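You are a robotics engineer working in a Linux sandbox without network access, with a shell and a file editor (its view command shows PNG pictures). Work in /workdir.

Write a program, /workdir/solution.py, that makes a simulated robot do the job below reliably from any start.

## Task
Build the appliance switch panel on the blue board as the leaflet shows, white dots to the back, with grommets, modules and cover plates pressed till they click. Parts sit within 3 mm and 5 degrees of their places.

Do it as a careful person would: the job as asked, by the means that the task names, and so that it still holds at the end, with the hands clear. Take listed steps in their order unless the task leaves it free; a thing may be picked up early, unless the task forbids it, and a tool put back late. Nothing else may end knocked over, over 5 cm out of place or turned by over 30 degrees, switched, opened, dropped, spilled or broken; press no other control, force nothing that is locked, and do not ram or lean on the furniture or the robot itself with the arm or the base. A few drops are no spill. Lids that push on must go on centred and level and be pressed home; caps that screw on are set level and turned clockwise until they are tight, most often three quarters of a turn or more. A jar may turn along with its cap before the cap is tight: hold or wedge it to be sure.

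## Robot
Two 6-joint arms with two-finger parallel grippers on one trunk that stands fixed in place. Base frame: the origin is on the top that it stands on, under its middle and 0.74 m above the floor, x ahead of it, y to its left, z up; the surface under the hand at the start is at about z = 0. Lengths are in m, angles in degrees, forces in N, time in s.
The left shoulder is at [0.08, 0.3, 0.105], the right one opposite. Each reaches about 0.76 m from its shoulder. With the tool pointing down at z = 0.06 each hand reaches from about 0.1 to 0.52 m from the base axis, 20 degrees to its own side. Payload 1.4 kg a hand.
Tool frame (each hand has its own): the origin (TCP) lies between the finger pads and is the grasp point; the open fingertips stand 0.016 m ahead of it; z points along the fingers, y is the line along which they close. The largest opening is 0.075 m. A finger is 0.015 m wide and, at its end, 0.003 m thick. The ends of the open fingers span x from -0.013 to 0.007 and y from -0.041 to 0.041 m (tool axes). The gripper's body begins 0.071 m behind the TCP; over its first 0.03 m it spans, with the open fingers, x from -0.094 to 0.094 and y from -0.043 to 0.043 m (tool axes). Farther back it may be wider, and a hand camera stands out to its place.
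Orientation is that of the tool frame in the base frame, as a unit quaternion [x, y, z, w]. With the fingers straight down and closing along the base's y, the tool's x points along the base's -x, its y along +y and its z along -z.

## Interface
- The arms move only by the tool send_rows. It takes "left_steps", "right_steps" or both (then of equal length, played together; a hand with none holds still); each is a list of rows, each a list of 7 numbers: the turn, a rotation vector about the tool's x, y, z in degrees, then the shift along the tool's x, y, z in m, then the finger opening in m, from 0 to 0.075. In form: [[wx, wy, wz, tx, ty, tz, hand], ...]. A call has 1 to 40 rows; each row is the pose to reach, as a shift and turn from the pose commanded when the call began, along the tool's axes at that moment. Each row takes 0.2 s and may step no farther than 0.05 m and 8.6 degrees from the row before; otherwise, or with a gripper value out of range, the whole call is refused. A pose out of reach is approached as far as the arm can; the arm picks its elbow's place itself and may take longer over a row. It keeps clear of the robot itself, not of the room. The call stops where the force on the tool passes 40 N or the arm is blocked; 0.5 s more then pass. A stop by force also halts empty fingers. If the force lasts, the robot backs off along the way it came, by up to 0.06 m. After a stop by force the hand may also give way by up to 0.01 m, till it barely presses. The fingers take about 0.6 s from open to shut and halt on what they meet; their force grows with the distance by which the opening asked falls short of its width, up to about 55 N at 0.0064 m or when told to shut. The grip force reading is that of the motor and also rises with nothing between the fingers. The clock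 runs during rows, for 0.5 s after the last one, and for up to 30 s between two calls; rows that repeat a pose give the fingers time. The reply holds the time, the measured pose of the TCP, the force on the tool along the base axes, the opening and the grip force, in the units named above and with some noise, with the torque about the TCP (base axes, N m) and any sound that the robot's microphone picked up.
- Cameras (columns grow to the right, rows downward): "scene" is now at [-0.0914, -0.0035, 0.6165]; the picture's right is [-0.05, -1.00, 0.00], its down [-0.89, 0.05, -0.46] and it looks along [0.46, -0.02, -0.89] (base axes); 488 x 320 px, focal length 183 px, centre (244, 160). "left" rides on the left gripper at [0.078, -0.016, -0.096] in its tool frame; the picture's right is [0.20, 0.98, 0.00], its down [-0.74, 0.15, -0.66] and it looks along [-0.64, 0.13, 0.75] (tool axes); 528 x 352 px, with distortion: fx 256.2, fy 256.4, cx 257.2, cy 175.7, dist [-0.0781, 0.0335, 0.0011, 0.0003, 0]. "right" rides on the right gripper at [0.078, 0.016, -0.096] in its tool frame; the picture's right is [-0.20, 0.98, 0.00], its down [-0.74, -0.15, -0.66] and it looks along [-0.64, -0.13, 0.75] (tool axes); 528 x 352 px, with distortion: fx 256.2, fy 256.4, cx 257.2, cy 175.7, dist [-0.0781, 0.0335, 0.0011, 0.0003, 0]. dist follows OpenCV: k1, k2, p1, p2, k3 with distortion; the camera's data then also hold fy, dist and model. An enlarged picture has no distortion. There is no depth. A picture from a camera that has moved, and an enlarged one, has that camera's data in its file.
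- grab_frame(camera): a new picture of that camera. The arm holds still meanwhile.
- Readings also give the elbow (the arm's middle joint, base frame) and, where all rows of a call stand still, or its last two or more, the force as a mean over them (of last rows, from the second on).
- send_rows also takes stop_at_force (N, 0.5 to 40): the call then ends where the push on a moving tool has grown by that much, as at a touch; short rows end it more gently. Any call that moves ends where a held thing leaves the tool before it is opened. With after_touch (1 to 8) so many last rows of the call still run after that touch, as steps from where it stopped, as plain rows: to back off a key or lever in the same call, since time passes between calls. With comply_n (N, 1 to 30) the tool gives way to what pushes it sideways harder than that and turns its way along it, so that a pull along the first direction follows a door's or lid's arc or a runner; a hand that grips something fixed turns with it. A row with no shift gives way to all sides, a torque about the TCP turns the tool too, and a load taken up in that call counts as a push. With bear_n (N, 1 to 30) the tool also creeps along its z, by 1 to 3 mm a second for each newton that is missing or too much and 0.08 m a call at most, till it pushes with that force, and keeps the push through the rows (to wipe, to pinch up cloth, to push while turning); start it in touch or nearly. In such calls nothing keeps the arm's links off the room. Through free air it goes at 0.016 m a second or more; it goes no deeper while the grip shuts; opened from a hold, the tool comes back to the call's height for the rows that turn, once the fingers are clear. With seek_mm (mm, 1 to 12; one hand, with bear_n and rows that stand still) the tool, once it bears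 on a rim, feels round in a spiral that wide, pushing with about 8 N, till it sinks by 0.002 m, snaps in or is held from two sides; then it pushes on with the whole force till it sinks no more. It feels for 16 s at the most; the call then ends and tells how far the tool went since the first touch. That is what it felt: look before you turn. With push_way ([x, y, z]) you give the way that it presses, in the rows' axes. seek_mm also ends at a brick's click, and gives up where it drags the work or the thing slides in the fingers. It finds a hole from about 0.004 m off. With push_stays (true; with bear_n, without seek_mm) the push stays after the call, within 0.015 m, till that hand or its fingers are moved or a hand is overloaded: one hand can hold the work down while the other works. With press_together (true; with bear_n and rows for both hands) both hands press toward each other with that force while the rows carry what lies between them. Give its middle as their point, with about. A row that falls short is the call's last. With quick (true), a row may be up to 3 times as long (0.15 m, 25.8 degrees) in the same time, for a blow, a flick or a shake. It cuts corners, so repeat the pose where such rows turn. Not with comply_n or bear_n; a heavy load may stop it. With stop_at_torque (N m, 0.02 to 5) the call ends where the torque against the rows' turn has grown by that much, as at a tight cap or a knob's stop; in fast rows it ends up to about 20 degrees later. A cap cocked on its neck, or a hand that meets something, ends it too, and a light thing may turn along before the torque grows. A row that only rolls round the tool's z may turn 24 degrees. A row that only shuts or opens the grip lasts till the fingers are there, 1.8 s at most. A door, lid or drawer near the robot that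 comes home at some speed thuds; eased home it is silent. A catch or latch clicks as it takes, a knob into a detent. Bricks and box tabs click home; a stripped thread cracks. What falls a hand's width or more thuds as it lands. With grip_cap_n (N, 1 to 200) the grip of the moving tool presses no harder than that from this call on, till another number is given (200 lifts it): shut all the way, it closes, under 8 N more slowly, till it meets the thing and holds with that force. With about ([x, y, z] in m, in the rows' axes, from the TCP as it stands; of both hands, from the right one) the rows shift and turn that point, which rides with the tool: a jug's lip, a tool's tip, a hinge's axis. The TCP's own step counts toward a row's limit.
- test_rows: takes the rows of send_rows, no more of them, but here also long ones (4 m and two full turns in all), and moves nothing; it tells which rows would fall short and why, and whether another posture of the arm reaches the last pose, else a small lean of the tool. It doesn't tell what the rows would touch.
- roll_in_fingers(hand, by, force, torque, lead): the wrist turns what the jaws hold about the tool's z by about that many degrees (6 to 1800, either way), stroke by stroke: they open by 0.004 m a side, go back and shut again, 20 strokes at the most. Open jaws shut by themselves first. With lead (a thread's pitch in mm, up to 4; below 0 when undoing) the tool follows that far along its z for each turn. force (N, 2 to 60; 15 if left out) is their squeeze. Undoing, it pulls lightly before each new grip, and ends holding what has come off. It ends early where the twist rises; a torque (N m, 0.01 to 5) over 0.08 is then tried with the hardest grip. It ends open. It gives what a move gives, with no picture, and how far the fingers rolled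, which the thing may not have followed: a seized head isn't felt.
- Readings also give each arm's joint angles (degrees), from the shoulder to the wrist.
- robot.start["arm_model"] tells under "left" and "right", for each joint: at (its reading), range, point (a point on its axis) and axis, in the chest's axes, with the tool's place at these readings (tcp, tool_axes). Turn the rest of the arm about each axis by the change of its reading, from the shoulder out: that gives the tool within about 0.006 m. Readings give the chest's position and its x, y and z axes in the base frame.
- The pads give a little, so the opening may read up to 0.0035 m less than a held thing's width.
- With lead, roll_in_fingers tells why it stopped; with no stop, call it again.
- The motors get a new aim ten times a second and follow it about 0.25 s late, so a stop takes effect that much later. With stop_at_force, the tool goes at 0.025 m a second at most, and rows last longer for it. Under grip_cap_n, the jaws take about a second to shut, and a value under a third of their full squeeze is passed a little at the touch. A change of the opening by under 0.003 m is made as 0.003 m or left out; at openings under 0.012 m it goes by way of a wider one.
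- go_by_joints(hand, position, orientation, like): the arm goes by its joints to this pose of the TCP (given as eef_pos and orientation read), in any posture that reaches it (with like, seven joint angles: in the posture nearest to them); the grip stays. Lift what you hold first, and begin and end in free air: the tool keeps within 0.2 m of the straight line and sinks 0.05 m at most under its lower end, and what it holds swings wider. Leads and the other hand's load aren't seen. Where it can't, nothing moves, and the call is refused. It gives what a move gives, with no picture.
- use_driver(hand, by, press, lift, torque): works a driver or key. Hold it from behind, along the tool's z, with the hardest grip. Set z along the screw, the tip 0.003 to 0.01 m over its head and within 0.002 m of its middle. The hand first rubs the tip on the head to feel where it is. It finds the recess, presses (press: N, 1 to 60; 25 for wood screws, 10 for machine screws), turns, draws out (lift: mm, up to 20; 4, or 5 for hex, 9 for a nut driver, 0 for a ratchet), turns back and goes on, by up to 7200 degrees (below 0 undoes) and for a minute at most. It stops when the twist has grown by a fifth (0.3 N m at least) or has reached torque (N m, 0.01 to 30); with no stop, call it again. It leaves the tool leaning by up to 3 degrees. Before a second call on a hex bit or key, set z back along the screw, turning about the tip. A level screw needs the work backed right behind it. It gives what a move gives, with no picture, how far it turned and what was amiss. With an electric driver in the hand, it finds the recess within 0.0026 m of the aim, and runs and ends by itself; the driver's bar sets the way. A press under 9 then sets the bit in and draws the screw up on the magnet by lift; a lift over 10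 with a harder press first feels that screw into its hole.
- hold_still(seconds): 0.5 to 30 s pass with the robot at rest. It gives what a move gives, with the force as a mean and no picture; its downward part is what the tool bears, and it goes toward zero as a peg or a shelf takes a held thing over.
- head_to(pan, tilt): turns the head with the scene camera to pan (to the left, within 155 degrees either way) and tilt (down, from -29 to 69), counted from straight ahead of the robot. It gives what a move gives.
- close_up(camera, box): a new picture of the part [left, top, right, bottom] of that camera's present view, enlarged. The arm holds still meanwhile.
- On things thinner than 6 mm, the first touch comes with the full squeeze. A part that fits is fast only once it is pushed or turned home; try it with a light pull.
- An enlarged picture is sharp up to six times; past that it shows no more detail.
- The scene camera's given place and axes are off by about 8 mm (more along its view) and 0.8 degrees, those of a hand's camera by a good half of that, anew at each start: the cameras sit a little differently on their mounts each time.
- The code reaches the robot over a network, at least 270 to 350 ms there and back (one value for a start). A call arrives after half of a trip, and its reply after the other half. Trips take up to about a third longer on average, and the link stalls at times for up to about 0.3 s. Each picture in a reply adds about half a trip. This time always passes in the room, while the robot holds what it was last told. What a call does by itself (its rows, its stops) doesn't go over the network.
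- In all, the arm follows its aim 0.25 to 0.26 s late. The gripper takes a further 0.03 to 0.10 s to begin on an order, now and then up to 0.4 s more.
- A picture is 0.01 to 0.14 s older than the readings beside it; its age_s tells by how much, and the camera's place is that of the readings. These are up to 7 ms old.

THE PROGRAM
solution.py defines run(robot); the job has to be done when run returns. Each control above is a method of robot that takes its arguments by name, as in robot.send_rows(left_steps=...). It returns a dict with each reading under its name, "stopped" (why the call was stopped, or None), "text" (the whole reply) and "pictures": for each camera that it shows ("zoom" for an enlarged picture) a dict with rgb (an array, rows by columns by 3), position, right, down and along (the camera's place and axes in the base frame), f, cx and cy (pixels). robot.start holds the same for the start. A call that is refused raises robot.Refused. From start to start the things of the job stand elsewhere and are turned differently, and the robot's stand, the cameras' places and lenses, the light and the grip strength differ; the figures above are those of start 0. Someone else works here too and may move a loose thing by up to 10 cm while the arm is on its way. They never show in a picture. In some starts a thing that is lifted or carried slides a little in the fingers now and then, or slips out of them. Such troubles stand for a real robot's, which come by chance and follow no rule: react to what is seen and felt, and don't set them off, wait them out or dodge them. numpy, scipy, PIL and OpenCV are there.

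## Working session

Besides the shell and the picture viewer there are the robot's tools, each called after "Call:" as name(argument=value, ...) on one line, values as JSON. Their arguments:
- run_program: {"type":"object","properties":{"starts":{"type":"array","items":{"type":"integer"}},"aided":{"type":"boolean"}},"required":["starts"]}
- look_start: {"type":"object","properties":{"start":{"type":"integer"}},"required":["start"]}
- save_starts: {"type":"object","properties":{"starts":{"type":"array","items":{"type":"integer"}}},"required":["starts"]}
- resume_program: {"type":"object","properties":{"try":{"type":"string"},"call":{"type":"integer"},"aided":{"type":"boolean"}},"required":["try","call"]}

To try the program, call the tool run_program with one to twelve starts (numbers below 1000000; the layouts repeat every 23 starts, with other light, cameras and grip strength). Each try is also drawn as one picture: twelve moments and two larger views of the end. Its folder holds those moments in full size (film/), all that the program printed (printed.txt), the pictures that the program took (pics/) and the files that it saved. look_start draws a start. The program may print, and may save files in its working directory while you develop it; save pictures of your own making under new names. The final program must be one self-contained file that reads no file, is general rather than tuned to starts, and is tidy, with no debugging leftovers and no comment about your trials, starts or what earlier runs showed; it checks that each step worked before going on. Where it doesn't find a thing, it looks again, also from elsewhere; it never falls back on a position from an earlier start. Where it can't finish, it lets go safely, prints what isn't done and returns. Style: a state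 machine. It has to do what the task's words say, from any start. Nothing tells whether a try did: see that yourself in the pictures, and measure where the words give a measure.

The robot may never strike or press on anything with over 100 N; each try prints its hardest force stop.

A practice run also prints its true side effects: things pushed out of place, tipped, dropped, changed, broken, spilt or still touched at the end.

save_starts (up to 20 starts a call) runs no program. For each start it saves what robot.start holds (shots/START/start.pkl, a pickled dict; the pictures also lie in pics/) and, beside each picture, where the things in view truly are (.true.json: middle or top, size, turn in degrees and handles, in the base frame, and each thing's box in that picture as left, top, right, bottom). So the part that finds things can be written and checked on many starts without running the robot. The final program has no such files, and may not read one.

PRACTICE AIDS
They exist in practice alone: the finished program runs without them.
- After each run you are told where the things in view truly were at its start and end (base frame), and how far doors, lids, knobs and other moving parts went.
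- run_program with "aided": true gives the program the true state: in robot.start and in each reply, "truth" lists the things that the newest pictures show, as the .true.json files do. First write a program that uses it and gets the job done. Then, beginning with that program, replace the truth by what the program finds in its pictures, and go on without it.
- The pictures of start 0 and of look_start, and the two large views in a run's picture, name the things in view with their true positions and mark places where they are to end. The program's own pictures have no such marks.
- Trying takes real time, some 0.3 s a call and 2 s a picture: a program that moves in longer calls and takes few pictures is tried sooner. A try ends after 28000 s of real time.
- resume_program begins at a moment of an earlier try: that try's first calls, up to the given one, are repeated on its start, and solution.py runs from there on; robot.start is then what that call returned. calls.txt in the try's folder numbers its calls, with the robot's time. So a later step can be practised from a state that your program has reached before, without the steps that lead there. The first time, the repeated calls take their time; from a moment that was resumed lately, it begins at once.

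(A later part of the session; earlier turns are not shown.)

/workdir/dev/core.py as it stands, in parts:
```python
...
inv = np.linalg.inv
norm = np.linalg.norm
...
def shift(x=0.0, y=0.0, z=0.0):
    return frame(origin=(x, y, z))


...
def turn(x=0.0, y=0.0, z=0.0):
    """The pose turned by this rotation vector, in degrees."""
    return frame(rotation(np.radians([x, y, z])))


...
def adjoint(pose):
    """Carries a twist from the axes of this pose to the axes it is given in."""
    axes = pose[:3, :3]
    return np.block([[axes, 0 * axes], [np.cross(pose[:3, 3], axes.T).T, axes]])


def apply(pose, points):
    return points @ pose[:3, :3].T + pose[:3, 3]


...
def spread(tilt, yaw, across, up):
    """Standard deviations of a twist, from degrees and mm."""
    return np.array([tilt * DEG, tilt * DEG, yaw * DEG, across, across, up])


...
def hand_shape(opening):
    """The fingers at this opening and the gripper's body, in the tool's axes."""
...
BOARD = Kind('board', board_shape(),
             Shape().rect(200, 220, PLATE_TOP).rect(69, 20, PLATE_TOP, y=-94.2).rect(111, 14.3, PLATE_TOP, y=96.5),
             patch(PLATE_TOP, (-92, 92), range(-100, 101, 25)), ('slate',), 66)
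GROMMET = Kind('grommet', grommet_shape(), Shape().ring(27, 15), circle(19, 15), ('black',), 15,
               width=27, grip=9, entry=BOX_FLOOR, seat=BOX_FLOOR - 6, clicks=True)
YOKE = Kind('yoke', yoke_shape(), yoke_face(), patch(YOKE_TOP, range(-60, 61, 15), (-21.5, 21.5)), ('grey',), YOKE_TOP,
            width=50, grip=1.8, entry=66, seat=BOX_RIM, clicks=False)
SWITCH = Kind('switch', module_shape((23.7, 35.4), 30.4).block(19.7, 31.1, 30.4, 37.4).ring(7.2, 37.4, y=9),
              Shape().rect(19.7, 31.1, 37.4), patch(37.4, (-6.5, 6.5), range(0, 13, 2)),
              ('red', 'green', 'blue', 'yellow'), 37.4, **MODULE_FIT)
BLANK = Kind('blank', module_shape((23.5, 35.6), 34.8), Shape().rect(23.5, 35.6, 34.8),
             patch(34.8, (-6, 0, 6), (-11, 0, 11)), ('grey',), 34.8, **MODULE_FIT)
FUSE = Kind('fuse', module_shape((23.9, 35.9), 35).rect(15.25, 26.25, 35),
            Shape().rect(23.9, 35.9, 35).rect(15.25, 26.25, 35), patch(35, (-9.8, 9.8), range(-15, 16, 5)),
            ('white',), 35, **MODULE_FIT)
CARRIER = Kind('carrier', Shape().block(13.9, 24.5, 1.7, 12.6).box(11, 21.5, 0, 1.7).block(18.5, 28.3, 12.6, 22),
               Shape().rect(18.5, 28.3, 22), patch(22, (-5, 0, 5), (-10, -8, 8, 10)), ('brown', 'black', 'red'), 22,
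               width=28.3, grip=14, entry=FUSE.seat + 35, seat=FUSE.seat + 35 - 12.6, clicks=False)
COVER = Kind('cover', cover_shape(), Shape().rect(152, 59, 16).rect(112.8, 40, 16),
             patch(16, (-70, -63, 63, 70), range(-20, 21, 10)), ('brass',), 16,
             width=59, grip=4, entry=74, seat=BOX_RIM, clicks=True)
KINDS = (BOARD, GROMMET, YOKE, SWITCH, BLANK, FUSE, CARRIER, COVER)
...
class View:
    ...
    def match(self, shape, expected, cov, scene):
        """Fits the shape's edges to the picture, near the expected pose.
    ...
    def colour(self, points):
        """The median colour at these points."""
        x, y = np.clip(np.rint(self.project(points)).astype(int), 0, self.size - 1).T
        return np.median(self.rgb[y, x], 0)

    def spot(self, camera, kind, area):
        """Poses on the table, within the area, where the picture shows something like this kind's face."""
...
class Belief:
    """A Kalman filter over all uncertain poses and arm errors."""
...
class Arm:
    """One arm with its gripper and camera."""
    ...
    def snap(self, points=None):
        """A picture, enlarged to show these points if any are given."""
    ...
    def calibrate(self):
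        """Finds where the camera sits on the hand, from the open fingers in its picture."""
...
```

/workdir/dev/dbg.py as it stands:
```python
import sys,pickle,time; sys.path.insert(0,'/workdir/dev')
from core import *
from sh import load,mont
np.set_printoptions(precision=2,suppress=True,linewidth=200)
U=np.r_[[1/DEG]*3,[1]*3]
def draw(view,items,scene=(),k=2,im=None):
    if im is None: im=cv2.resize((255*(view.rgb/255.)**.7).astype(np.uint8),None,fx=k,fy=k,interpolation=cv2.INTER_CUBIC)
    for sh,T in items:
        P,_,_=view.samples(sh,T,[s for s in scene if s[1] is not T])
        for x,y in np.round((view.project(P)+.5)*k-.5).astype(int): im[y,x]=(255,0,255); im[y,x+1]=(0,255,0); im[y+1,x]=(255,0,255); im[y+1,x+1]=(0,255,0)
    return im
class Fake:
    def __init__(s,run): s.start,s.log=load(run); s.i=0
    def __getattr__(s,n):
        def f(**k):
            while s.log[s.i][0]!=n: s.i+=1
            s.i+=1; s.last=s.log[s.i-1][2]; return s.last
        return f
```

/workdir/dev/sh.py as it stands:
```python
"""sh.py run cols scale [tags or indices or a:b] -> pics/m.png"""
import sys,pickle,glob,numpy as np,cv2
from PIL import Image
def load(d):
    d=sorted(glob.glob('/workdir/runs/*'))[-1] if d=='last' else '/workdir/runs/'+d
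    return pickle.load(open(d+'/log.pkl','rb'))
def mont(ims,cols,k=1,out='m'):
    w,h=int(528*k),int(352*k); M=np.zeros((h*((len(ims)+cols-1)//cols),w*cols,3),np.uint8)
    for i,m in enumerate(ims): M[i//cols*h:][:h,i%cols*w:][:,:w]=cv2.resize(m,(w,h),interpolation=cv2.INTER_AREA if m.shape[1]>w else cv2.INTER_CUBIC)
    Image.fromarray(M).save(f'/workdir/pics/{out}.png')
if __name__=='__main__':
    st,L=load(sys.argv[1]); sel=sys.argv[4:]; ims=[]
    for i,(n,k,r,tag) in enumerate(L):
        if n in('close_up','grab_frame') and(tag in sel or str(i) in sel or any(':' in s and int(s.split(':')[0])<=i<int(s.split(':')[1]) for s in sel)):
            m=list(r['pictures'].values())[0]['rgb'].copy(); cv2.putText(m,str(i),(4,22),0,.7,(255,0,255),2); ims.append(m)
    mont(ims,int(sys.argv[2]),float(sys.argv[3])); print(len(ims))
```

Call:
run_program(starts=[2,3,5,6,7,8], aided=true)

```text
start 2: the program ran to its end; ended at 40 s after 24 calls; force stops 0; side effects: none; picture: runs/016_start2/film.png
truly, at the start (base frame, m): blue mounting board middle [0.323, -0.12, 0.033], turned -88.0 degrees; grid yoke middle [0.192, 0.08, 0.004], turned -91.0 degrees; grid yoke middle [0.28, 0.12, 0.004], turned -105.0 degrees; black fuse carrier middle [0.155, -0.261, 0.011], turned -54.0 degrees; red fuse carrier middle [0.179, -0.326, 0.011], turned -53.0 degrees; brass cover plate middle [0.399, 0.081, 0.008], turned -88.0 degrees; cable grommet middle [0.457, -0.274, 0.008], turned -94.0 degrees; brass cover plate middle [0.494, 0.122, 0.008], turned -97.0 degrees; red switch module middle [0.458, -0.333, 0.019], turned -83.0 degrees; green switch module middle [0.315, -0.267, 0.019], turned -113.0 degrees; blue switch module middle [0.408,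 -0.451, 0.019], turned -127.0 degrees; yellow switch module middle [0.312, -0.399, 0.019], turned -83.0 degrees; grey blank module middle [0.397, -0.268, 0.018], turned -90.0 degrees; white fuse module middle [0.305, -0.348, 0.018], turned -101.0 degrees; white fuse module middle [0.39, -0.345, 0.018], turned -82.0 degrees; white fuse module middle [0.323, -0.477, 0.018], turned -89.0 degrees
truly, at the end (base frame, m): blue mounting board middle [0.323, -0.12, 0.033], turned -88.0 degrees; grid yoke middle [0.192, 0.08, 0.004], turned -91.0 degrees; grid yoke middle [0.28, 0.12, 0.004], turned -105.0 degrees; brown fuse carrier middle [0.199, -0.387, 0.011], turned -72.0 degrees; black fuse carrier middle [0.155, -0.261, 0.011], turned -54.0 degrees; red fuse carrier middle [0.179, -0.326, 0.011], turned -53.0 degrees; cable grommet middle [0.136, -0.414, 0.008], turned -115.0 degrees; brass cover plate middle [0.399, 0.081, 0.008], turned -88.0 degrees; cable grommet middle [0.457, -0.274, 0.008], turned -94.0 degrees; brass cover plate middle [0.494, 0.122, 0.008], turned -97.0 degrees; red switch module middle [0.458, -0.333, 0.019], turned -83.0 degrees; green switch module middle [0.315, -0.267, 0.019], turned -113.0 degrees; blue switch module middle [0.408, -0.451, 0.019], turned -127.0 degrees; yellow switch module middle [0.312, -0.399, 0.019], turned -83.0 degrees; grey blank module middle [0.397, -0.268, 0.018], turned -90.0 degrees; white fuse module middle [0.305, -0.348, 0.018], turned -101.0 degrees
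True [ 0.54 -0.24 -0.23 -0.3   0.4   3.43]

start 3: the program ran to its end; ended at 42 s after 24 calls; force stops 0; side effects: none; picture: runs/016_start3/film.png
truly, at the start (base frame, m): blue mounting board middle [0.339, -0.136, 0.033], turned -88.0 degrees; grid yoke middle [0.104, -0.018, 0.004], turned -108.0 degrees; grid yoke middle [0.264, 0.082, 0.004], turned -86.0 degrees; black fuse carrier middle [0.175, -0.161, 0.011], turned -104.0 degrees; red fuse carrier middle [0.217, -0.317, 0.011], turned -113.0 degrees; brass cover plate middle [0.398, 0.078, 0.008], turned -86.0 degrees; cable grommet middle [0.404, -0.278, 0.008], turned -113.0 degrees; brass cover plate middle [0.488, 0.093, 0.008], turned -85.0 degrees; red switch module middle [0.477, -0.339, 0.019], turned -65.0 degrees; green switch module middle [0.322, -0.271, 0.019], turned -96.0 degrees; blue switch module middle [0.501, -0.414, 0.019], turned -61.0 degrees; yellow switch module middle [0.319, -0.392, 0.019], turned -114.0 degrees; grey blank module middle [0.391, -0.325, 0.018], turned -88.0 degrees; white fuse module middle [0.298, -0.321, 0.018], turned -75.0 degrees; white fuse module middle [0.406, -0.377, 0.018], turned -109.0 degrees; white fuse module middle [0.335, -0.442, 0.018], turned -89.0 degrees
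truly, at the end (base frame, m): blue mounting board middle [0.339, -0.136, 0.033], turned -88.0 degrees; grid yoke middle [0.264, 0.082, 0.004], turned -86.0 degrees; brown fuse carrier middle [0.235, -0.387, 0.011], turned -55.0 degrees; black fuse carrier middle [0.175, -0.161, 0.011], turned -104.0 degrees; red fuse carrier middle [0.217, -0.317, 0.011], turned -113.0 degrees; cable grommet middle [0.293, -0.498, 0.008], turned -77.0 degrees; brass cover plate middle [0.398, 0.078, 0.008], turned -86.0 degrees; cable grommet middle [0.404, -0.278, 0.008], turned -113.0 degrees; brass cover plate middle [0.488, 0.093, 0.008], turned -85.0 degrees; red switch module middle [0.477, -0.339, 0.019], turned -65.0 degrees; green switch module middle [0.322, -0.271, 0.019], turned -96.0 degrees; blue switch module middle [0.501, -0.414, 0.019], turned -61.0 degrees; yellow switch module middle [0.319, -0.392, 0.019], turned -114.0 degrees; grey blank module middle [0.391, -0.325, 0.018], turned -88.0 degrees; white fuse module middle [0.298, -0.321, 0.018], turned -75.0 degrees; white fuse module middle [0.406, -0.377, 0.018], turned -109.0 degrees
True [ 0.5   0.33 -0.67  2.64 -4.62 -1.09]

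start 5: the program ran to its end; ended at 41 s after 24 calls; force stops 0; side effects: none; picture: runs/016_start5/film.png
truly, at the start (base frame, m): blue mounting board middle [0.359, -0.126, 0.033], turned -89.0 degrees; grid yoke middle [0.135, 0.02, 0.004], turned -92.0 degrees; grid yoke middle [0.263, 0.066, 0.004], turned -89.0 degrees; black fuse carrier middle [0.142, -0.175, 0.011], turned -86.0 degrees; red fuse carrier middle [0.243, -0.334, 0.011], turned -118.0 degrees; cable grommet middle [0.125, -0.442, 0.008], turned -82.0 degrees; brass cover plate middle [0.396, 0.08, 0.008], turned -81.0 degrees; cable grommet middle [0.454, -0.292, 0.008], turned -62.0 degrees; brass cover plate middle [0.518, 0.082, 0.008], turned -109.0 degrees; red switch module middle [0.375, -0.338, 0.019], turned -108.0 degrees; green switch module middle [0.302, -0.269, 0.019], turned -102.0 degrees; blue switch module middle [0.291, -0.501, 0.019], turned -71.0 degrees; yellow switch module middle [0.29, -0.395, 0.019], turned -75.0 degrees; grey blank module middle [0.395, -0.276, 0.018], turned -82.0 degrees; white fuse module middle [0.311, -0.317, 0.018], turned -95.0 degrees; white fuse module middle [0.386, -0.421, 0.018], turned -109.0 degrees
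truly, at the end (base frame, m): blue mounting board middle [0.359, -0.126, 0.033], turned -89.0 degrees; grid yoke middle [0.135, 0.02, 0.004], turned -92.0 degrees; grid yoke middle [0.263, 0.066, 0.004], turned -89.0 degrees; brown fuse carrier middle [0.143, -0.372, 0.011], turned -97.0 degrees; black fuse carrier middle [0.142, -0.175, 0.011], turned -86.0 degrees; red fuse carrier middle [0.243, -0.334, 0.011], turned -118.0 degrees; cable grommet middle [0.125, -0.442, 0.008], turned -82.0 degrees; brass cover plate middle [0.396, 0.08, 0.008], turned -81.0 degrees; cable grommet middle [0.454, -0.292, 0.008], turned -62.0 degrees; brass cover plate middle [0.518, 0.082, 0.008], turned -109.0 degrees; red switch module middle [0.375, -0.338, 0.019], turned -108.0 degrees; green switch module middle [0.302, -0.269, 0.019], turned -102.0 degrees; blue switch module middle [0.291, -0.501, 0.019], turned -71.0 degrees; yellow switch module middle [0.29, -0.395, 0.019], turned -75.0 degrees; grey blank module middle [0.395, -0.276, 0.018], turned -82.0 degrees; white fuse module middle [0.311, -0.317, 0.018], turned -95.0 degrees
True [-0.11 -0.33  0.22  2.19  2.66 -6.52]

start 6: the program ran to its end; ended at 42 s after 24 calls; force stops 0; side effects: none; picture: runs/016_start6/film.png
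truly, at the start (base frame, m): blue mounting board middle [0.35, -0.135, 0.033], turned -98.0 degrees; grid yoke middle [0.132, -0.037, 0.004], turned -92.0 degrees; grid yoke middle [0.251, 0.099, 0.004], turned -75.0 degrees; black fuse carrier middle [0.148, -0.177, 0.011], turned -105.0 degrees; red fuse carrier middle [0.235, -0.285, 0.011], turned -115.0 degrees; cable grommet middle [0.204, -0.355, 0.008], turned -117.0 degrees; brass cover plate middle [0.392, 0.122, 0.008], turned -95.0 degrees; cable grommet middle [0.504, -0.255, 0.008], turned -102.0 degrees; brass cover plate middle [0.478, 0.117, 0.008], turned -93.0 degrees; red switch module middle [0.431, -0.339, 0.019], turned -81.0 degrees; green switch module middle [0.315, -0.296, 0.019], turned -93.0 degrees; blue switch module middle [0.478, -0.446, 0.019], turned -65.0 degrees; yellow switch module middle [0.306, -0.408, 0.019], turned -85.0 degrees; grey blank module middle [0.404, -0.292, 0.018], turned -87.0 degrees; white fuse module middle [0.305, -0.35, 0.018], turned -102.0 degrees; white fuse module middle [0.388, -0.432, 0.018], turned -100.0 degrees
truly, at the end (base frame, m): blue mounting board middle [0.35, -0.135, 0.033], turned -98.0 degrees; grid yoke middle [0.132, -0.037, 0.004], turned -92.0 degrees; grid yoke middle [0.251, 0.099, 0.004], turned -75.0 degrees; brown fuse carrier middle [0.141, -0.402, 0.011], turned -71.0 degrees; black fuse carrier middle [0.148, -0.177, 0.011], turned -105.0 degrees; red fuse carrier middle [0.235, -0.285, 0.011], turned -115.0 degrees; cable grommet middle [0.204, -0.355, 0.008], turned -117.0 degrees; brass cover plate middle [0.392, 0.122, 0.008], turned -95.0 degrees; cable grommet middle [0.504, -0.255, 0.008], turned -102.0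 degrees; brass cover plate middle [0.478, 0.117, 0.008], turned -93.0 degrees; red switch module middle [0.431, -0.339, 0.019], turned -81.0 degrees; green switch module middle [0.315, -0.296, 0.019], turned -93.0 degrees; blue switch module middle [0.478, -0.446, 0.019], turned -65.0 degrees; yellow switch module middle [0.306, -0.408, 0.019], turned -85.0 degrees; grey blank module middle [0.404, -0.292, 0.018], turned -87.0 degrees; white fuse module middle [0.305, -0.35, 0.018], turned -102.0 degrees
True [ 0.55 -0.1  -0.08  1.59 -3.76  4.49]

start 7: the program ran to its end; ended at 41 s after 24 calls; force stops 0; side effects: none; picture: runs/016_start7/film.png
truly, at the start (base frame, m): blue mounting board middle [0.321, -0.143, 0.033], turned -96.0 degrees; grid yoke middle [0.187, 0.059, 0.004], turned -80.0 degrees; grid yoke middle [0.276, 0.114, 0.004], turned -95.0 degrees; brown fuse carrier middle [0.315, -0.441, 0.011], turned -83.0 degrees; black fuse carrier middle [0.126, -0.19, 0.011], turned -98.0 degrees; red fuse carrier middle [0.235, -0.341, 0.011], turned -90.0 degrees; brass cover plate middle [0.402, 0.061, 0.008], turned -92.0 degrees; cable grommet middle [0.502, -0.27, 0.008], turned -107.0 degrees; brass cover plate middle [0.484, 0.085, 0.008], turned -87.0 degrees; red switch module middle [0.422, -0.328, 0.019], turned -91.0 degrees; green switch module middle [0.309, -0.285, 0.019], turned -90.0 degrees; blue switch module middle [0.484, -0.363, 0.019], turned -88.0 degrees; yellow switch module middle [0.308, -0.398, 0.019], turned -93.0 degrees; grey blank module middle [0.481, -0.208, 0.018], turned -61.0 degrees; white fuse module middle [0.294, -0.34, 0.018], turned -65.0 degrees; white fuse module middle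 [0.41, -0.38, 0.018], turned -119.0 degrees
truly, at the end (base frame, m): blue mounting board middle [0.321, -0.143, 0.033], turned -96.0 degrees; grid yoke middle [0.187, 0.059, 0.004], turned -80.0 degrees; grid yoke middle [0.276, 0.114, 0.004], turned -95.0 degrees; brown fuse carrier middle [0.315, -0.441, 0.011], turned -83.0 degrees; black fuse carrier middle [0.126, -0.19, 0.011], turned -98.0 degrees; red fuse carrier middle [0.235, -0.341, 0.011], turned -90.0 degrees; cable grommet middle [0.227, -0.407, 0.008], turned -109.0 degrees; brass cover plate middle [0.402, 0.061, 0.008], turned -92.0 degrees; cable grommet middle [0.502, -0.27, 0.008], turned -107.0 degrees; brass cover plate middle [0.484, 0.085, 0.008], turned -87.0 degrees; red switch module middle [0.422, -0.328, 0.019], turned -91.0 degrees; green switch module middle [0.309, -0.285, 0.019], turned -90.0 degrees; blue switch module middle [0.484, -0.363, 0.019], turned -88.0 degrees; yellow switch module middle [0.308, -0.398, 0.019], turned -93.0 degrees; grey blank module middle [0.481, -0.208, 0.018], turned -61.0 degrees; white fuse module middle [0.294, -0.34, 0.018], turned -65.0 degrees
True [ 0.26 -0.17  0.62  3.26 -1.41  1.97]

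start 8: the program ran to its end; ended at 41 s after 24 calls; force stops 0; side effects: none; picture: runs/016_start8/film.png
truly, at the start (base frame, m): blue mounting board middle [0.328, -0.128, 0.033], turned -95.0 degrees; grid yoke middle [0.148, 0.075, 0.004], turned -61.0 degrees; grid yoke middle [0.294, 0.106, 0.004], turned -111.0 degrees; black fuse carrier middle [0.138, -0.239, 0.011], turned -105.0 degrees; cable grommet middle [0.29, -0.492, 0.008], turned -107.0 degrees; brass cover plate middle [0.396, 0.081, 0.008], turned -90.0 degrees; cable grommet middle [0.473, -0.27, 0.008], turned -87.0 degrees; brass cover plate middle [0.49, 0.075, 0.008], turned -90.0 degrees; red switch module middle [0.386, -0.331, 0.019], turned -94.0 degrees; green switch module middle [0.307, -0.28, 0.019], turned -78.0 degrees; blue switch module middle [0.477, -0.441, 0.019], turned -87.0 degrees; yellow switch module middle [0.307, -0.404, 0.019], turned -84.0 degrees; grey blank module middle [0.387, -0.279, 0.018], turned -89.0 degrees; white fuse module middle [0.303, -0.351, 0.018], turned -86.0 degrees; white fuse module middle [0.496, -0.338, 0.018], turned -76.0 degrees; white fuse module middle [0.396, -0.496, 0.018], turned -120.0 degrees
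truly, at the end (base frame, m): blue mounting board middle [0.328, -0.128, 0.033], turned -95.0 degrees; grid yoke middle [0.148, 0.075, 0.004], turned -61.0 degrees; grid yoke middle [0.294, 0.106, 0.004], turned -111.0 degrees; brown fuse carrier middle [0.167, -0.419, 0.011], turned -125.0 degrees; black fuse carrier middle [0.138, -0.239, 0.011], turned -105.0 degrees; red fuse carrier middle [0.141, -0.31, 0.011], turned -88.0 degrees; cable grommet middle [0.29, -0.492, 0.008], turned -107.0 degrees; brass cover plate middle [0.396, 0.081, 0.008], turned -90.0 degrees; cable grommet middle [0.473, -0.27, 0.008], turned -87.0 degrees; brass cover plate middle [0.49, 0.075, 0.008], turned -90.0 degrees; red switch module middle [0.386, -0.331, 0.019], turned -94.0 degrees; green switch module middle [0.307, -0.28, 0.019], turned -78.0 degrees; blue switch module middle [0.477, -0.441, 0.019], turned -87.0 degrees; yellow switch module middle [0.307, -0.404, 0.019], turned -84.0 degrees; grey blank module middle [0.387, -0.279, 0.018], turned -89.0 degrees; white fuse module middle [0.303, -0.351, 0.018], turned -86.0 degrees
True [-0.04 -0.06  0.16 -0.86 -4.81 -1.7 ]
```

```bash
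cd /workdir/dev && cat > t4.py <<'E'
from dbg import *
import glob
ims=[]
for d in sorted(glob.glob('/workdir/runs/016*')):
    st,L=load(d.split('/')[-1]); ims.append(L[-1][2]['pictures']['zoom']['rgb'])
mont(ims,3,1)
E
python3 t4.py
cat > truth.py <<'E'
from core import *
def kind_of(n):
    for k,w in((BOARD,'mounting board'),(YOKE,'grid yoke'),(SWITCH,'switch module'),(CARRIER,'fuse carrier'),(FUSE,'fuse module'),(BLANK,'blank module'),(GROMMET,'cable grommet'),(COVER,'brass cover')):
        if w in n: return k
def all_truth(st,L):
    th={}
    for r in [st]+[l[2] for l in L]:
        for t in r.get('truth') or []:
            k=kind_of(t['name'])
            if k: th[(t['name'],tuple(t['centre'][:2]))]=(k,t['name'].split()[0],shift(t['centre'][0]*1e3,t['centre'][1]*1e3)@turn(z=t['yaw']))
    return list(th.values())
E
cat > t5.py <<'E'
from dbg import *
from truth import *
import glob
AREA=np.array([[40.,-660],[640,260]]); out=[]
for d in sorted(glob.glob('/workdir/runs/016*'))[int(sys.argv[1])::2]:
    r=Fake(d.split('/')[-1]); TH=all_truth(r.start,r.log); A=Arm(r,'right',Belief())
    A.reply=r.log[1][2]; A.calibrate()
    for i,l in enumerate(r.log):
        if l[3]!='wide' or l[0]!='close_up': continue
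        r.i=i; A.reply=r.log[i-1][2]; v=A.snap(); cam=A.camera.pose; hand=[(hand_shape(0),inv(A.camera.offset))]
        t0=time.time()
        for k in KINDS:
            for sc,T in v.spot(cam,k,AREA)[:12]:
                M=inv(cam)@T; ray=inv(M)[:3,3]; cov=np.diag(spread(2.5,4,1.5,1.5)**2); cov[3:,3:]+=np.outer(ray,ray)*.03**2
                best=None
                for f in([0,180] if k in(BOARD,SWITCH) else [0]):
                    F=turn(z=f); Ad=adjoint(inv(F)); m=v.match(k.shape,M@F,Ad@cov@Ad.T,hand)
                    if best is None or m.support>best.support: best=m
                dist=[norm((t[2]-T)[:2,3]) for t in TH]; j=int(np.argmin(dist))
                out.append(dict(run=d,i=i,kind=k.name,spot=sc,sup=best.support,share=best.share,d=dist[j],tk=TH[j][0].name,tc=TH[j][1],j=j,col=v.colour(apply(best.pose,k.patch)),grey=np.median(v.rgb[:200].reshape(-1,3),0),z=M[2,3],xy=T[:2,3],M=best.pose))
        print(d[-7:],i,len(TH),round(time.time()-t0,1),len(out),flush=True)
pickle.dump(out,open(f'/tmp/t5_{sys.argv[1]}.pkl','wb'))
E
export OMP_NUM_THREADS=1; python3 t5.py 0 > /tmp/a.txt & python3 t5.py 1 | tail -5; wait
```

```text
_start8 11 18 8.7 1920
_start8 13 18 9.9 2016
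_start8 15 18 9.7 2112
_start8 17 18 8.2 2208
_start8 19 18 8.8 2304
```

View /workdir/pics/m.png

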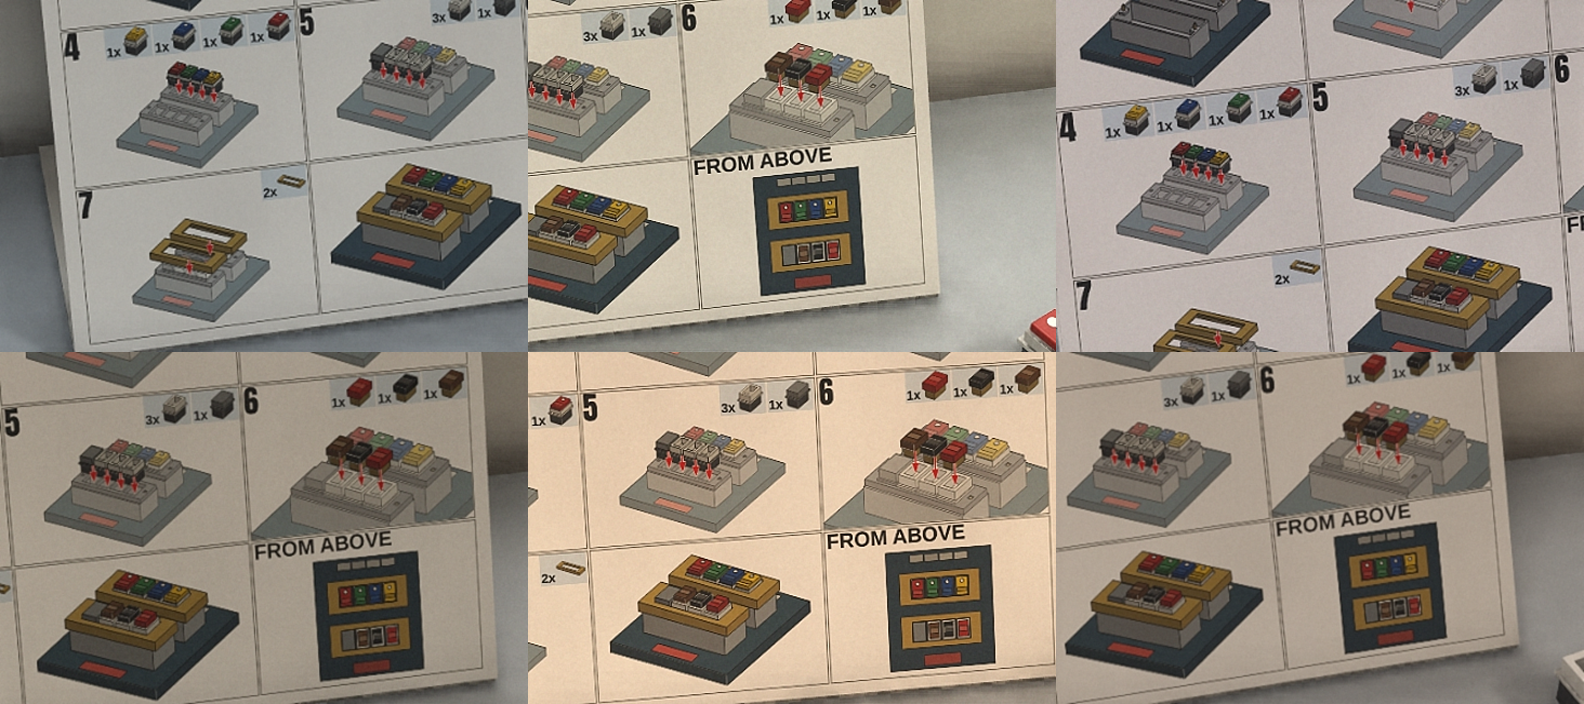

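```bash
cd /workdir; ls; wc -l src/*.py dev/*.py; cat src/00_head.py src/10_geometry.py src/20_shapes.py src/25_parts.py
```

```text
dev
mont.py
pics
runs
shots
solution.py
src
start0
    19 src/00_head.py
    63 src/10_geometry.py
   146 src/20_shapes.py
    53 src/25_parts.py
   155 src/30_vision.py
    72 src/40_belief.py
   214 src/50_arm.py
    53 dev/ba.py
    11 dev/ba2.py
    15 dev/ba3.py
     5 dev/build.py
    32 dev/cal1.py
    35 dev/cal5.py
    31 dev/cal6.py
   734 dev/core.py
    18 dev/dbg.py
    20 dev/e1.py
    28 dev/e2.py
    14 dev/e3.py
    55 dev/fing.py
    17 dev/fr1.py
    29 dev/kin0.py
     9 dev/lg.py
    47 dev/mod0.py
    60 dev/mot0.py
    60 dev/mot1.py
    13 dev/rec.py
    16 dev/sh.py
     9 dev/show.py
    13 dev/t1.py
     5 dev/t2.py
    16 dev/t3.py
     6 dev/t4.py
    22 dev/t5.py
    11 dev/truth.py
   132 dev/vis0.py
  2238 total
"""Builds the appliance switch panel on the blue board.

The hand camera finds the board and the parts by their edges. One Kalman filter
holds their poses together with the errors of the arm and its camera. A state
machine (Job) takes each part in the leaflet's order, lines it up over its place
by sight, presses it home and checks that it sits.

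Lengths are in mm and angles in radians, unless a name or a function says degrees.
A pose is a 4 x 4 matrix; a twist is a rotation vector followed by a shift.
"""
import itertools
from collections import namedtuple

import cv2
import numpy as np
from scipy.spatial import ConvexHull
from scipy.spatial.transform import Rotation

DEG = np.pi / 180
# ---------------------------------------------------------------- geometry

inv = np.linalg.inv
norm = np.linalg.norm


def frame(axes=None, origin=(0, 0, 0)):
    pose = np.eye(4)
    pose[:3, 3] = origin
    if axes is not None:
        pose[:3, :3] = axes
    return pose


def shift(x=0.0, y=0.0, z=0.0):
    return frame(origin=(x, y, z))


def rotation(vector):
    return cv2.Rodrigues(np.asarray(vector, float))[0]


def turn(x=0.0, y=0.0, z=0.0):
    """The pose turned by this rotation vector, in degrees."""
    return frame(rotation(np.radians([x, y, z])))


def from_twist(twist):
    return frame(rotation(twist[:3]), twist[3:])


def to_twist(pose):
    return np.r_[Rotation.from_matrix(pose[:3, :3]).as_rotvec(), pose[:3, 3]]


def adjoint(pose):
    """Carries a twist from the axes of this pose to the axes it is given in."""
    axes = pose[:3, :3]
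    return np.block([[axes, 0 * axes], [np.cross(pose[:3, 3], axes.T).T, axes]])


def apply(pose, points):
    return points @ pose[:3, :3].T + pose[:3, 3]


def raised(pose, height):
    return shift(z=height) @ pose


def heading(pose):
    """The direction of the pose's x axis from above, in degrees."""
    return np.arctan2(pose[1, 0], pose[0, 0]) / DEG


def apart(first, second):
    """The distance and the angle in degrees between two poses."""
    twist = to_twist(inv(first) @ second)
    return norm(twist[3:]), norm(twist[:3]) / DEG


def spread(tilt, yaw, across, up):
    """Standard deviations of a twist, from degrees and mm."""
    return np.array([tilt * DEG, tilt * DEG, yaw * DEG, across, across, up])
# ---------------------------------------------------------------- shapes

class Shape:
    """The edges of a thing and the convex solids that hide what lies behind it.

    Its x axis points right and its y axis to the back; z = 0 is its underside.
    """

    def __init__(self):
        self.edges = np.zeros((0, 2, 3))
        self.solids = []
        self.corners = np.zeros((0, 3))

    def path(self, *points):
        self.edges = np.r_[self.edges, np.stack([points[:-1], points[1:]], 1)]
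        return self

    def rect(self, width, length, z, x=0.0, y=0.0):
        points = rectangle(width, length, z, x, y)
        return self.path(*points, points[0])

    def ring(self, diameter, z, x=0.0, y=0.0):
        points = circle(diameter, z, x, y)
        return self.path(*points, points[0])

    def solid(self, *rings):
        points = np.concatenate(rings)
        self.solids.append(np.unique(ConvexHull(points).equations.round(6), axis=0))
        self.corners = np.r_[self.corners, points]
        return self

    def box(self, width, length, low, high, x=0.0, y=0.0):
        return self.solid(rectangle(width, length, low, x, y), rectangle(width, length, high, x, y))

    def outline(self, width, length, low, high, y=0.0):
        for foot in rectangle(width, length, low, 0, y):
            self.path(foot, foot + (0, 0, high - low))
        return self.rect(width, length, low, y=y).rect(width, length, high, y=y)

    def block(self, width, length, low, high):
        return self.outline(width, length, low, high).box(width, length, low, high)

    def walls(self, outer, inner, low, high, y=0.0):
        for side in (-1, 1):
            self.box((outer[0] - inner[0]) / 2, outer[1], low, high, side * (outer[0] + inner[0]) / 4, y)
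            self.box(outer[0], (outer[1] - inner[1]) / 2, low, high, 0, y + side * (outer[1] + inner[1]) / 4)
        return self

    def hides(self, points, eye):
        """Which points can't be seen from the eye; both are in this shape's axes."""
        hidden = np.zeros(len(points), bool)
        for planes in self.solids:
            depth = -0.12 - points @ planes[:, :3].T - planes[:, 3]
            slope = (eye - points) @ planes[:, :3].T + 1e-9
            enter = np.where(slope < 0, depth / slope, 0).max(1)
            leave = np.where(slope > 0, depth / slope, 1).min(1)
            hidden |= np.maximum(enter, 0) < np.minimum(leave, 1)
        return hidden

    def distance(self, points):
        """About how far each point lies outside the shape."""
        return np.min([(points @ planes[:, :3].T + planes[:, 3]).max(1) for planes in self.solids], 0)


def rectangle(width, length, z, x=0.0, y=0.0):
    return np.array([(x + i * width / 2, y + j * length / 2, z) for i, j in ((-1, -1), (1, -1), (1, 1), (-1, 1))])


def circle(diameter, z, x=0.0, y=0.0, count=24):
    angle = np.arange(count) * 2 * np.pi / count
    radius = diameter / 2 * (1 + (np.pi / count) ** 2 / 3)
    return np.c_[x + radius * np.cos(angle), y + radius * np.sin(angle), np.full(count, z)]


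PLATE_TOP, BOX_FLOOR, BOX_RIM = 20.9, 23.7, 55.5
BACK, FRONT = 40.0, -40.0
COLUMNS = (-42.0, -14.0, 14.0, 42.0)
YOKE_TOP, FLANGE_LOW, FLANGE_TOP = 8.0, 20.3, 23.0


def board_shape():
    shape = Shape().block(200, 220, 0, PLATE_TOP).rect(69, 20, PLATE_TOP, y=-94.2)
    for y in (BACK, FRONT):
        shape.outline(140, 56, PLATE_TOP, BOX_RIM, y).rect(134.6, 50.6, BOX_RIM, y=y).ring(19.9, BOX_FLOOR, y=y)
        shape.walls((140, 56), (134.6, 50.6), PLATE_TOP, BOX_RIM, y)
        for side in (-1, 1):
            shape.rect(9.2, 13.8, BOX_RIM, side * 62.9, y).box(4, 4, BOX_RIM, 66, side * 63.6, y)
    for x in COLUMNS:
        shape.rect(26.3, 14.3, PLATE_TOP, x, 96.5)
    return shape


def yoke_shape():
    shape = Shape().outline(140, 50, 0, YOKE_TOP).walls((140, 50), (109.5, 36.3), 0, YOKE_TOP)
    for x in COLUMNS:
        shape.rect(25.5, 36.3, YOKE_TOP, x).rect(25.5, 36.3, 0, x)
    for x in (-28, 0, 28):
        shape.box(2.5, 37, 0, YOKE_TOP, x)
    return shape.rect(6, 6, YOKE_TOP, -63.6).rect(6, 6, YOKE_TOP, 63.6)


def module_shape(head, top):
    shape = Shape().block(23.55, 34.6, 2.5, FLANGE_LOW).block(26.7, 42.1, FLANGE_LOW, FLANGE_TOP)
    return shape.box(20.5, 31.6, 0, 2.5).block(*head, FLANGE_TOP, top)


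def grommet_shape():
    shape = Shape().ring(27, 15).ring(27, 6).ring(11.2, 15).ring(18.5, 2)
    return shape.solid(circle(26.8, 6), circle(26.8, 15)).solid(circle(18.3, 0), circle(18.3, 6))


def cover_shape():
    shape = Shape().outline(152, 59, 0, 16).rect(112.8, 40, 16).rect(112.8, 40, 13)
    return shape.walls((152, 59), (112.8, 40), 13, 16).walls((152, 59), (146, 53), 0, 16)


FINGERTIP = 16.0
FINGER_SECTIONS = ((FINGERTIP, -5.8, 3.0), (-10.6, -27.5, 7.6), (-66, -78, 31.0))     # z, far x, thickness


def hand_shape(opening):
    """The fingers at this opening and the gripper's body, in the tool's axes."""
    shape = Shape()
    for side in (-1, 1):
        rings = [np.array([(x, side * (opening / 2 + y), z) for x in (6.2, far) for y in (0, thick)])
                 for z, far, thick in FINGER_SECTIONS]
        shape.solid(rings[0], rings[1]).solid(rings[1], rings[2])
        tip, knee, root = rings
        shape.path(knee[1] + 0.4 * (root[1] - knee[1]), knee[1], tip[1], tip[0], tip[2],
                   knee[2] + 0.3 * (root[2] - knee[2]))
    return shape.box(100, 104, -105, -69, x=-35)


def hand_spheres(opening, camera):
    """Spheres (x, y, z, radius) that cover the hand, with more room the farther they are from the tips."""
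    depth, far, thick = np.array(FINGER_SECTIONS)[::-1].T
    spheres = []
    for z in (15, 11, 6, 0, -5, -11, -17, -24, -33, -44, -55, -66):
        for x in np.linspace(6, np.interp(z, depth, far), 5):
            spheres += [(x, side * (opening / 2 + y), z, np.interp(z, (-66, -24, 15), (7, 1.5, 1)))
                        for side in (-1, 1) for y in (0, np.interp(z, depth, thick))]
    spheres += [(x, y, -85, 22) for x in np.linspace(-72, 0, 4) for y in np.linspace(-45, 45, 5)]
    spheres += [(-43, 0, z, 40) for z in (-120, -150, -185)]
    cube = apply(camera, np.array([0, 0, -18]))
    spheres += [(*cube, 27)] + [(*point, 12) for point in np.linspace(cube, (0, 0, -118), 5)]
    return np.array(spheres)
# ---------------------------------------------------------------- parts and leaflet

# face: the flat pattern by which a thing is spotted; patch: where its colour is read;
# top: its height; width, grip: how wide it is between the fingers, and how high their tips hold it;
# entry, seat: the height of its underside over the table where it starts to fit, and where it is home.
Kind = namedtuple('Kind', 'name shape face patch colours top width grip entry seat clicks', defaults=[None] * 5)


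def patch(z, xs, ys):
    return np.array([(x, y, z) for x in xs for y in ys])


def yoke_face():
    face = Shape().rect(140, 50, YOKE_TOP)
    for x in COLUMNS:
        face.rect(25.5, 36.3, YOKE_TOP, x)
    return face


MODULE_FIT = dict(width=35.6, grip=23.8, entry=BOX_RIM + YOKE_TOP, seat=BOX_RIM + YOKE_TOP - FLANGE_LOW, clicks=True)
BOARD = Kind('board', board_shape(),
             Shape().rect(200, 220, PLATE_TOP).rect(69, 20, PLATE_TOP, y=-94.2).rect(111, 14.3, PLATE_TOP, y=96.5),
             patch(PLATE_TOP, (-92, 92), range(-100, 101, 25)), ('slate',), 66)
GROMMET = Kind('grommet', grommet_shape(), Shape().ring(27, 15), circle(19, 15), ('black',), 15,
               width=27, grip=9, entry=BOX_FLOOR, seat=BOX_FLOOR - 6, clicks=True)
YOKE = Kind('yoke', yoke_shape(), yoke_face(), patch(YOKE_TOP, range(-60, 61, 15), (-21.5, 21.5)), ('grey',), YOKE_TOP,
            width=50, grip=1.8, entry=66, seat=BOX_RIM, clicks=False)
SWITCH = Kind('switch', module_shape((23.7, 35.4), 30.4).block(19.7, 31.1, 30.4, 37.4).ring(7.2, 37.4, y=9),
              Shape().rect(19.7, 31.1, 37.4), patch(37.4, (-6.5, 6.5), range(0, 13, 2)),
              ('red', 'green', 'blue', 'yellow'), 37.4, **MODULE_FIT)
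BLANK = Kind('blank', module_shape((23.5, 35.6), 34.8), Shape().rect(23.5, 35.6, 34.8),
             patch(34.8, (-6, 0, 6), (-11, 0, 11)), ('grey',), 34.8, **MODULE_FIT)
FUSE = Kind('fuse', module_shape((23.9, 35.9), 35).rect(15.25, 26.25, 35),
            Shape().rect(23.9, 35.9, 35).rect(15.25, 26.25, 35), patch(35, (-9.8, 9.8), range(-15, 16, 5)),
            ('white',), 35, **MODULE_FIT)
CARRIER = Kind('carrier', Shape().block(13.9, 24.5, 1.7, 12.6).box(11, 21.5, 0, 1.7).block(18.5, 28.3, 12.6, 22),
               Shape().rect(18.5, 28.3, 22), patch(22, (-5, 0, 5), (-10, -8, 8, 10)), ('brown', 'black', 'red'), 22,
               width=28.3, grip=14, entry=FUSE.seat + 35, seat=FUSE.seat + 35 - 12.6, clicks=False)
COVER = Kind('cover', cover_shape(), Shape().rect(152, 59, 16).rect(112.8, 40, 16),
             patch(16, (-70, -63, 63, 70), range(-20, 21, 10)), ('brass',), 16,
             width=59, grip=4, entry=74, seat=BOX_RIM, clicks=True)
KINDS = (BOARD, GROMMET, YOKE, SWITCH, BLANK, FUSE, CARRIER, COVER)

Step = namedtuple('Step', 'kind colour x y')
LEAFLET = (
    [Step(GROMMET, 'black', 0, y) for y in (BACK, FRONT)]
    + [Step(YOKE, 'grey', 0, y) for y in (BACK, FRONT)]
    + [Step(SWITCH, colour, x, BACK) for colour, x in zip(('red', 'green', 'blue', 'yellow'), COLUMNS)]
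    + [Step(BLANK, 'grey', COLUMNS[0], FRONT)]
    + [Step(FUSE, 'white', x, FRONT) for x in COLUMNS[1:]]
    + [Step(CARRIER, colour, x, FRONT) for colour, x in zip(('brown', 'black', 'red'), COLUMNS[1:])]
    + [Step(COVER, 'brass', 0, y) for y in (BACK, FRONT)]
)
```

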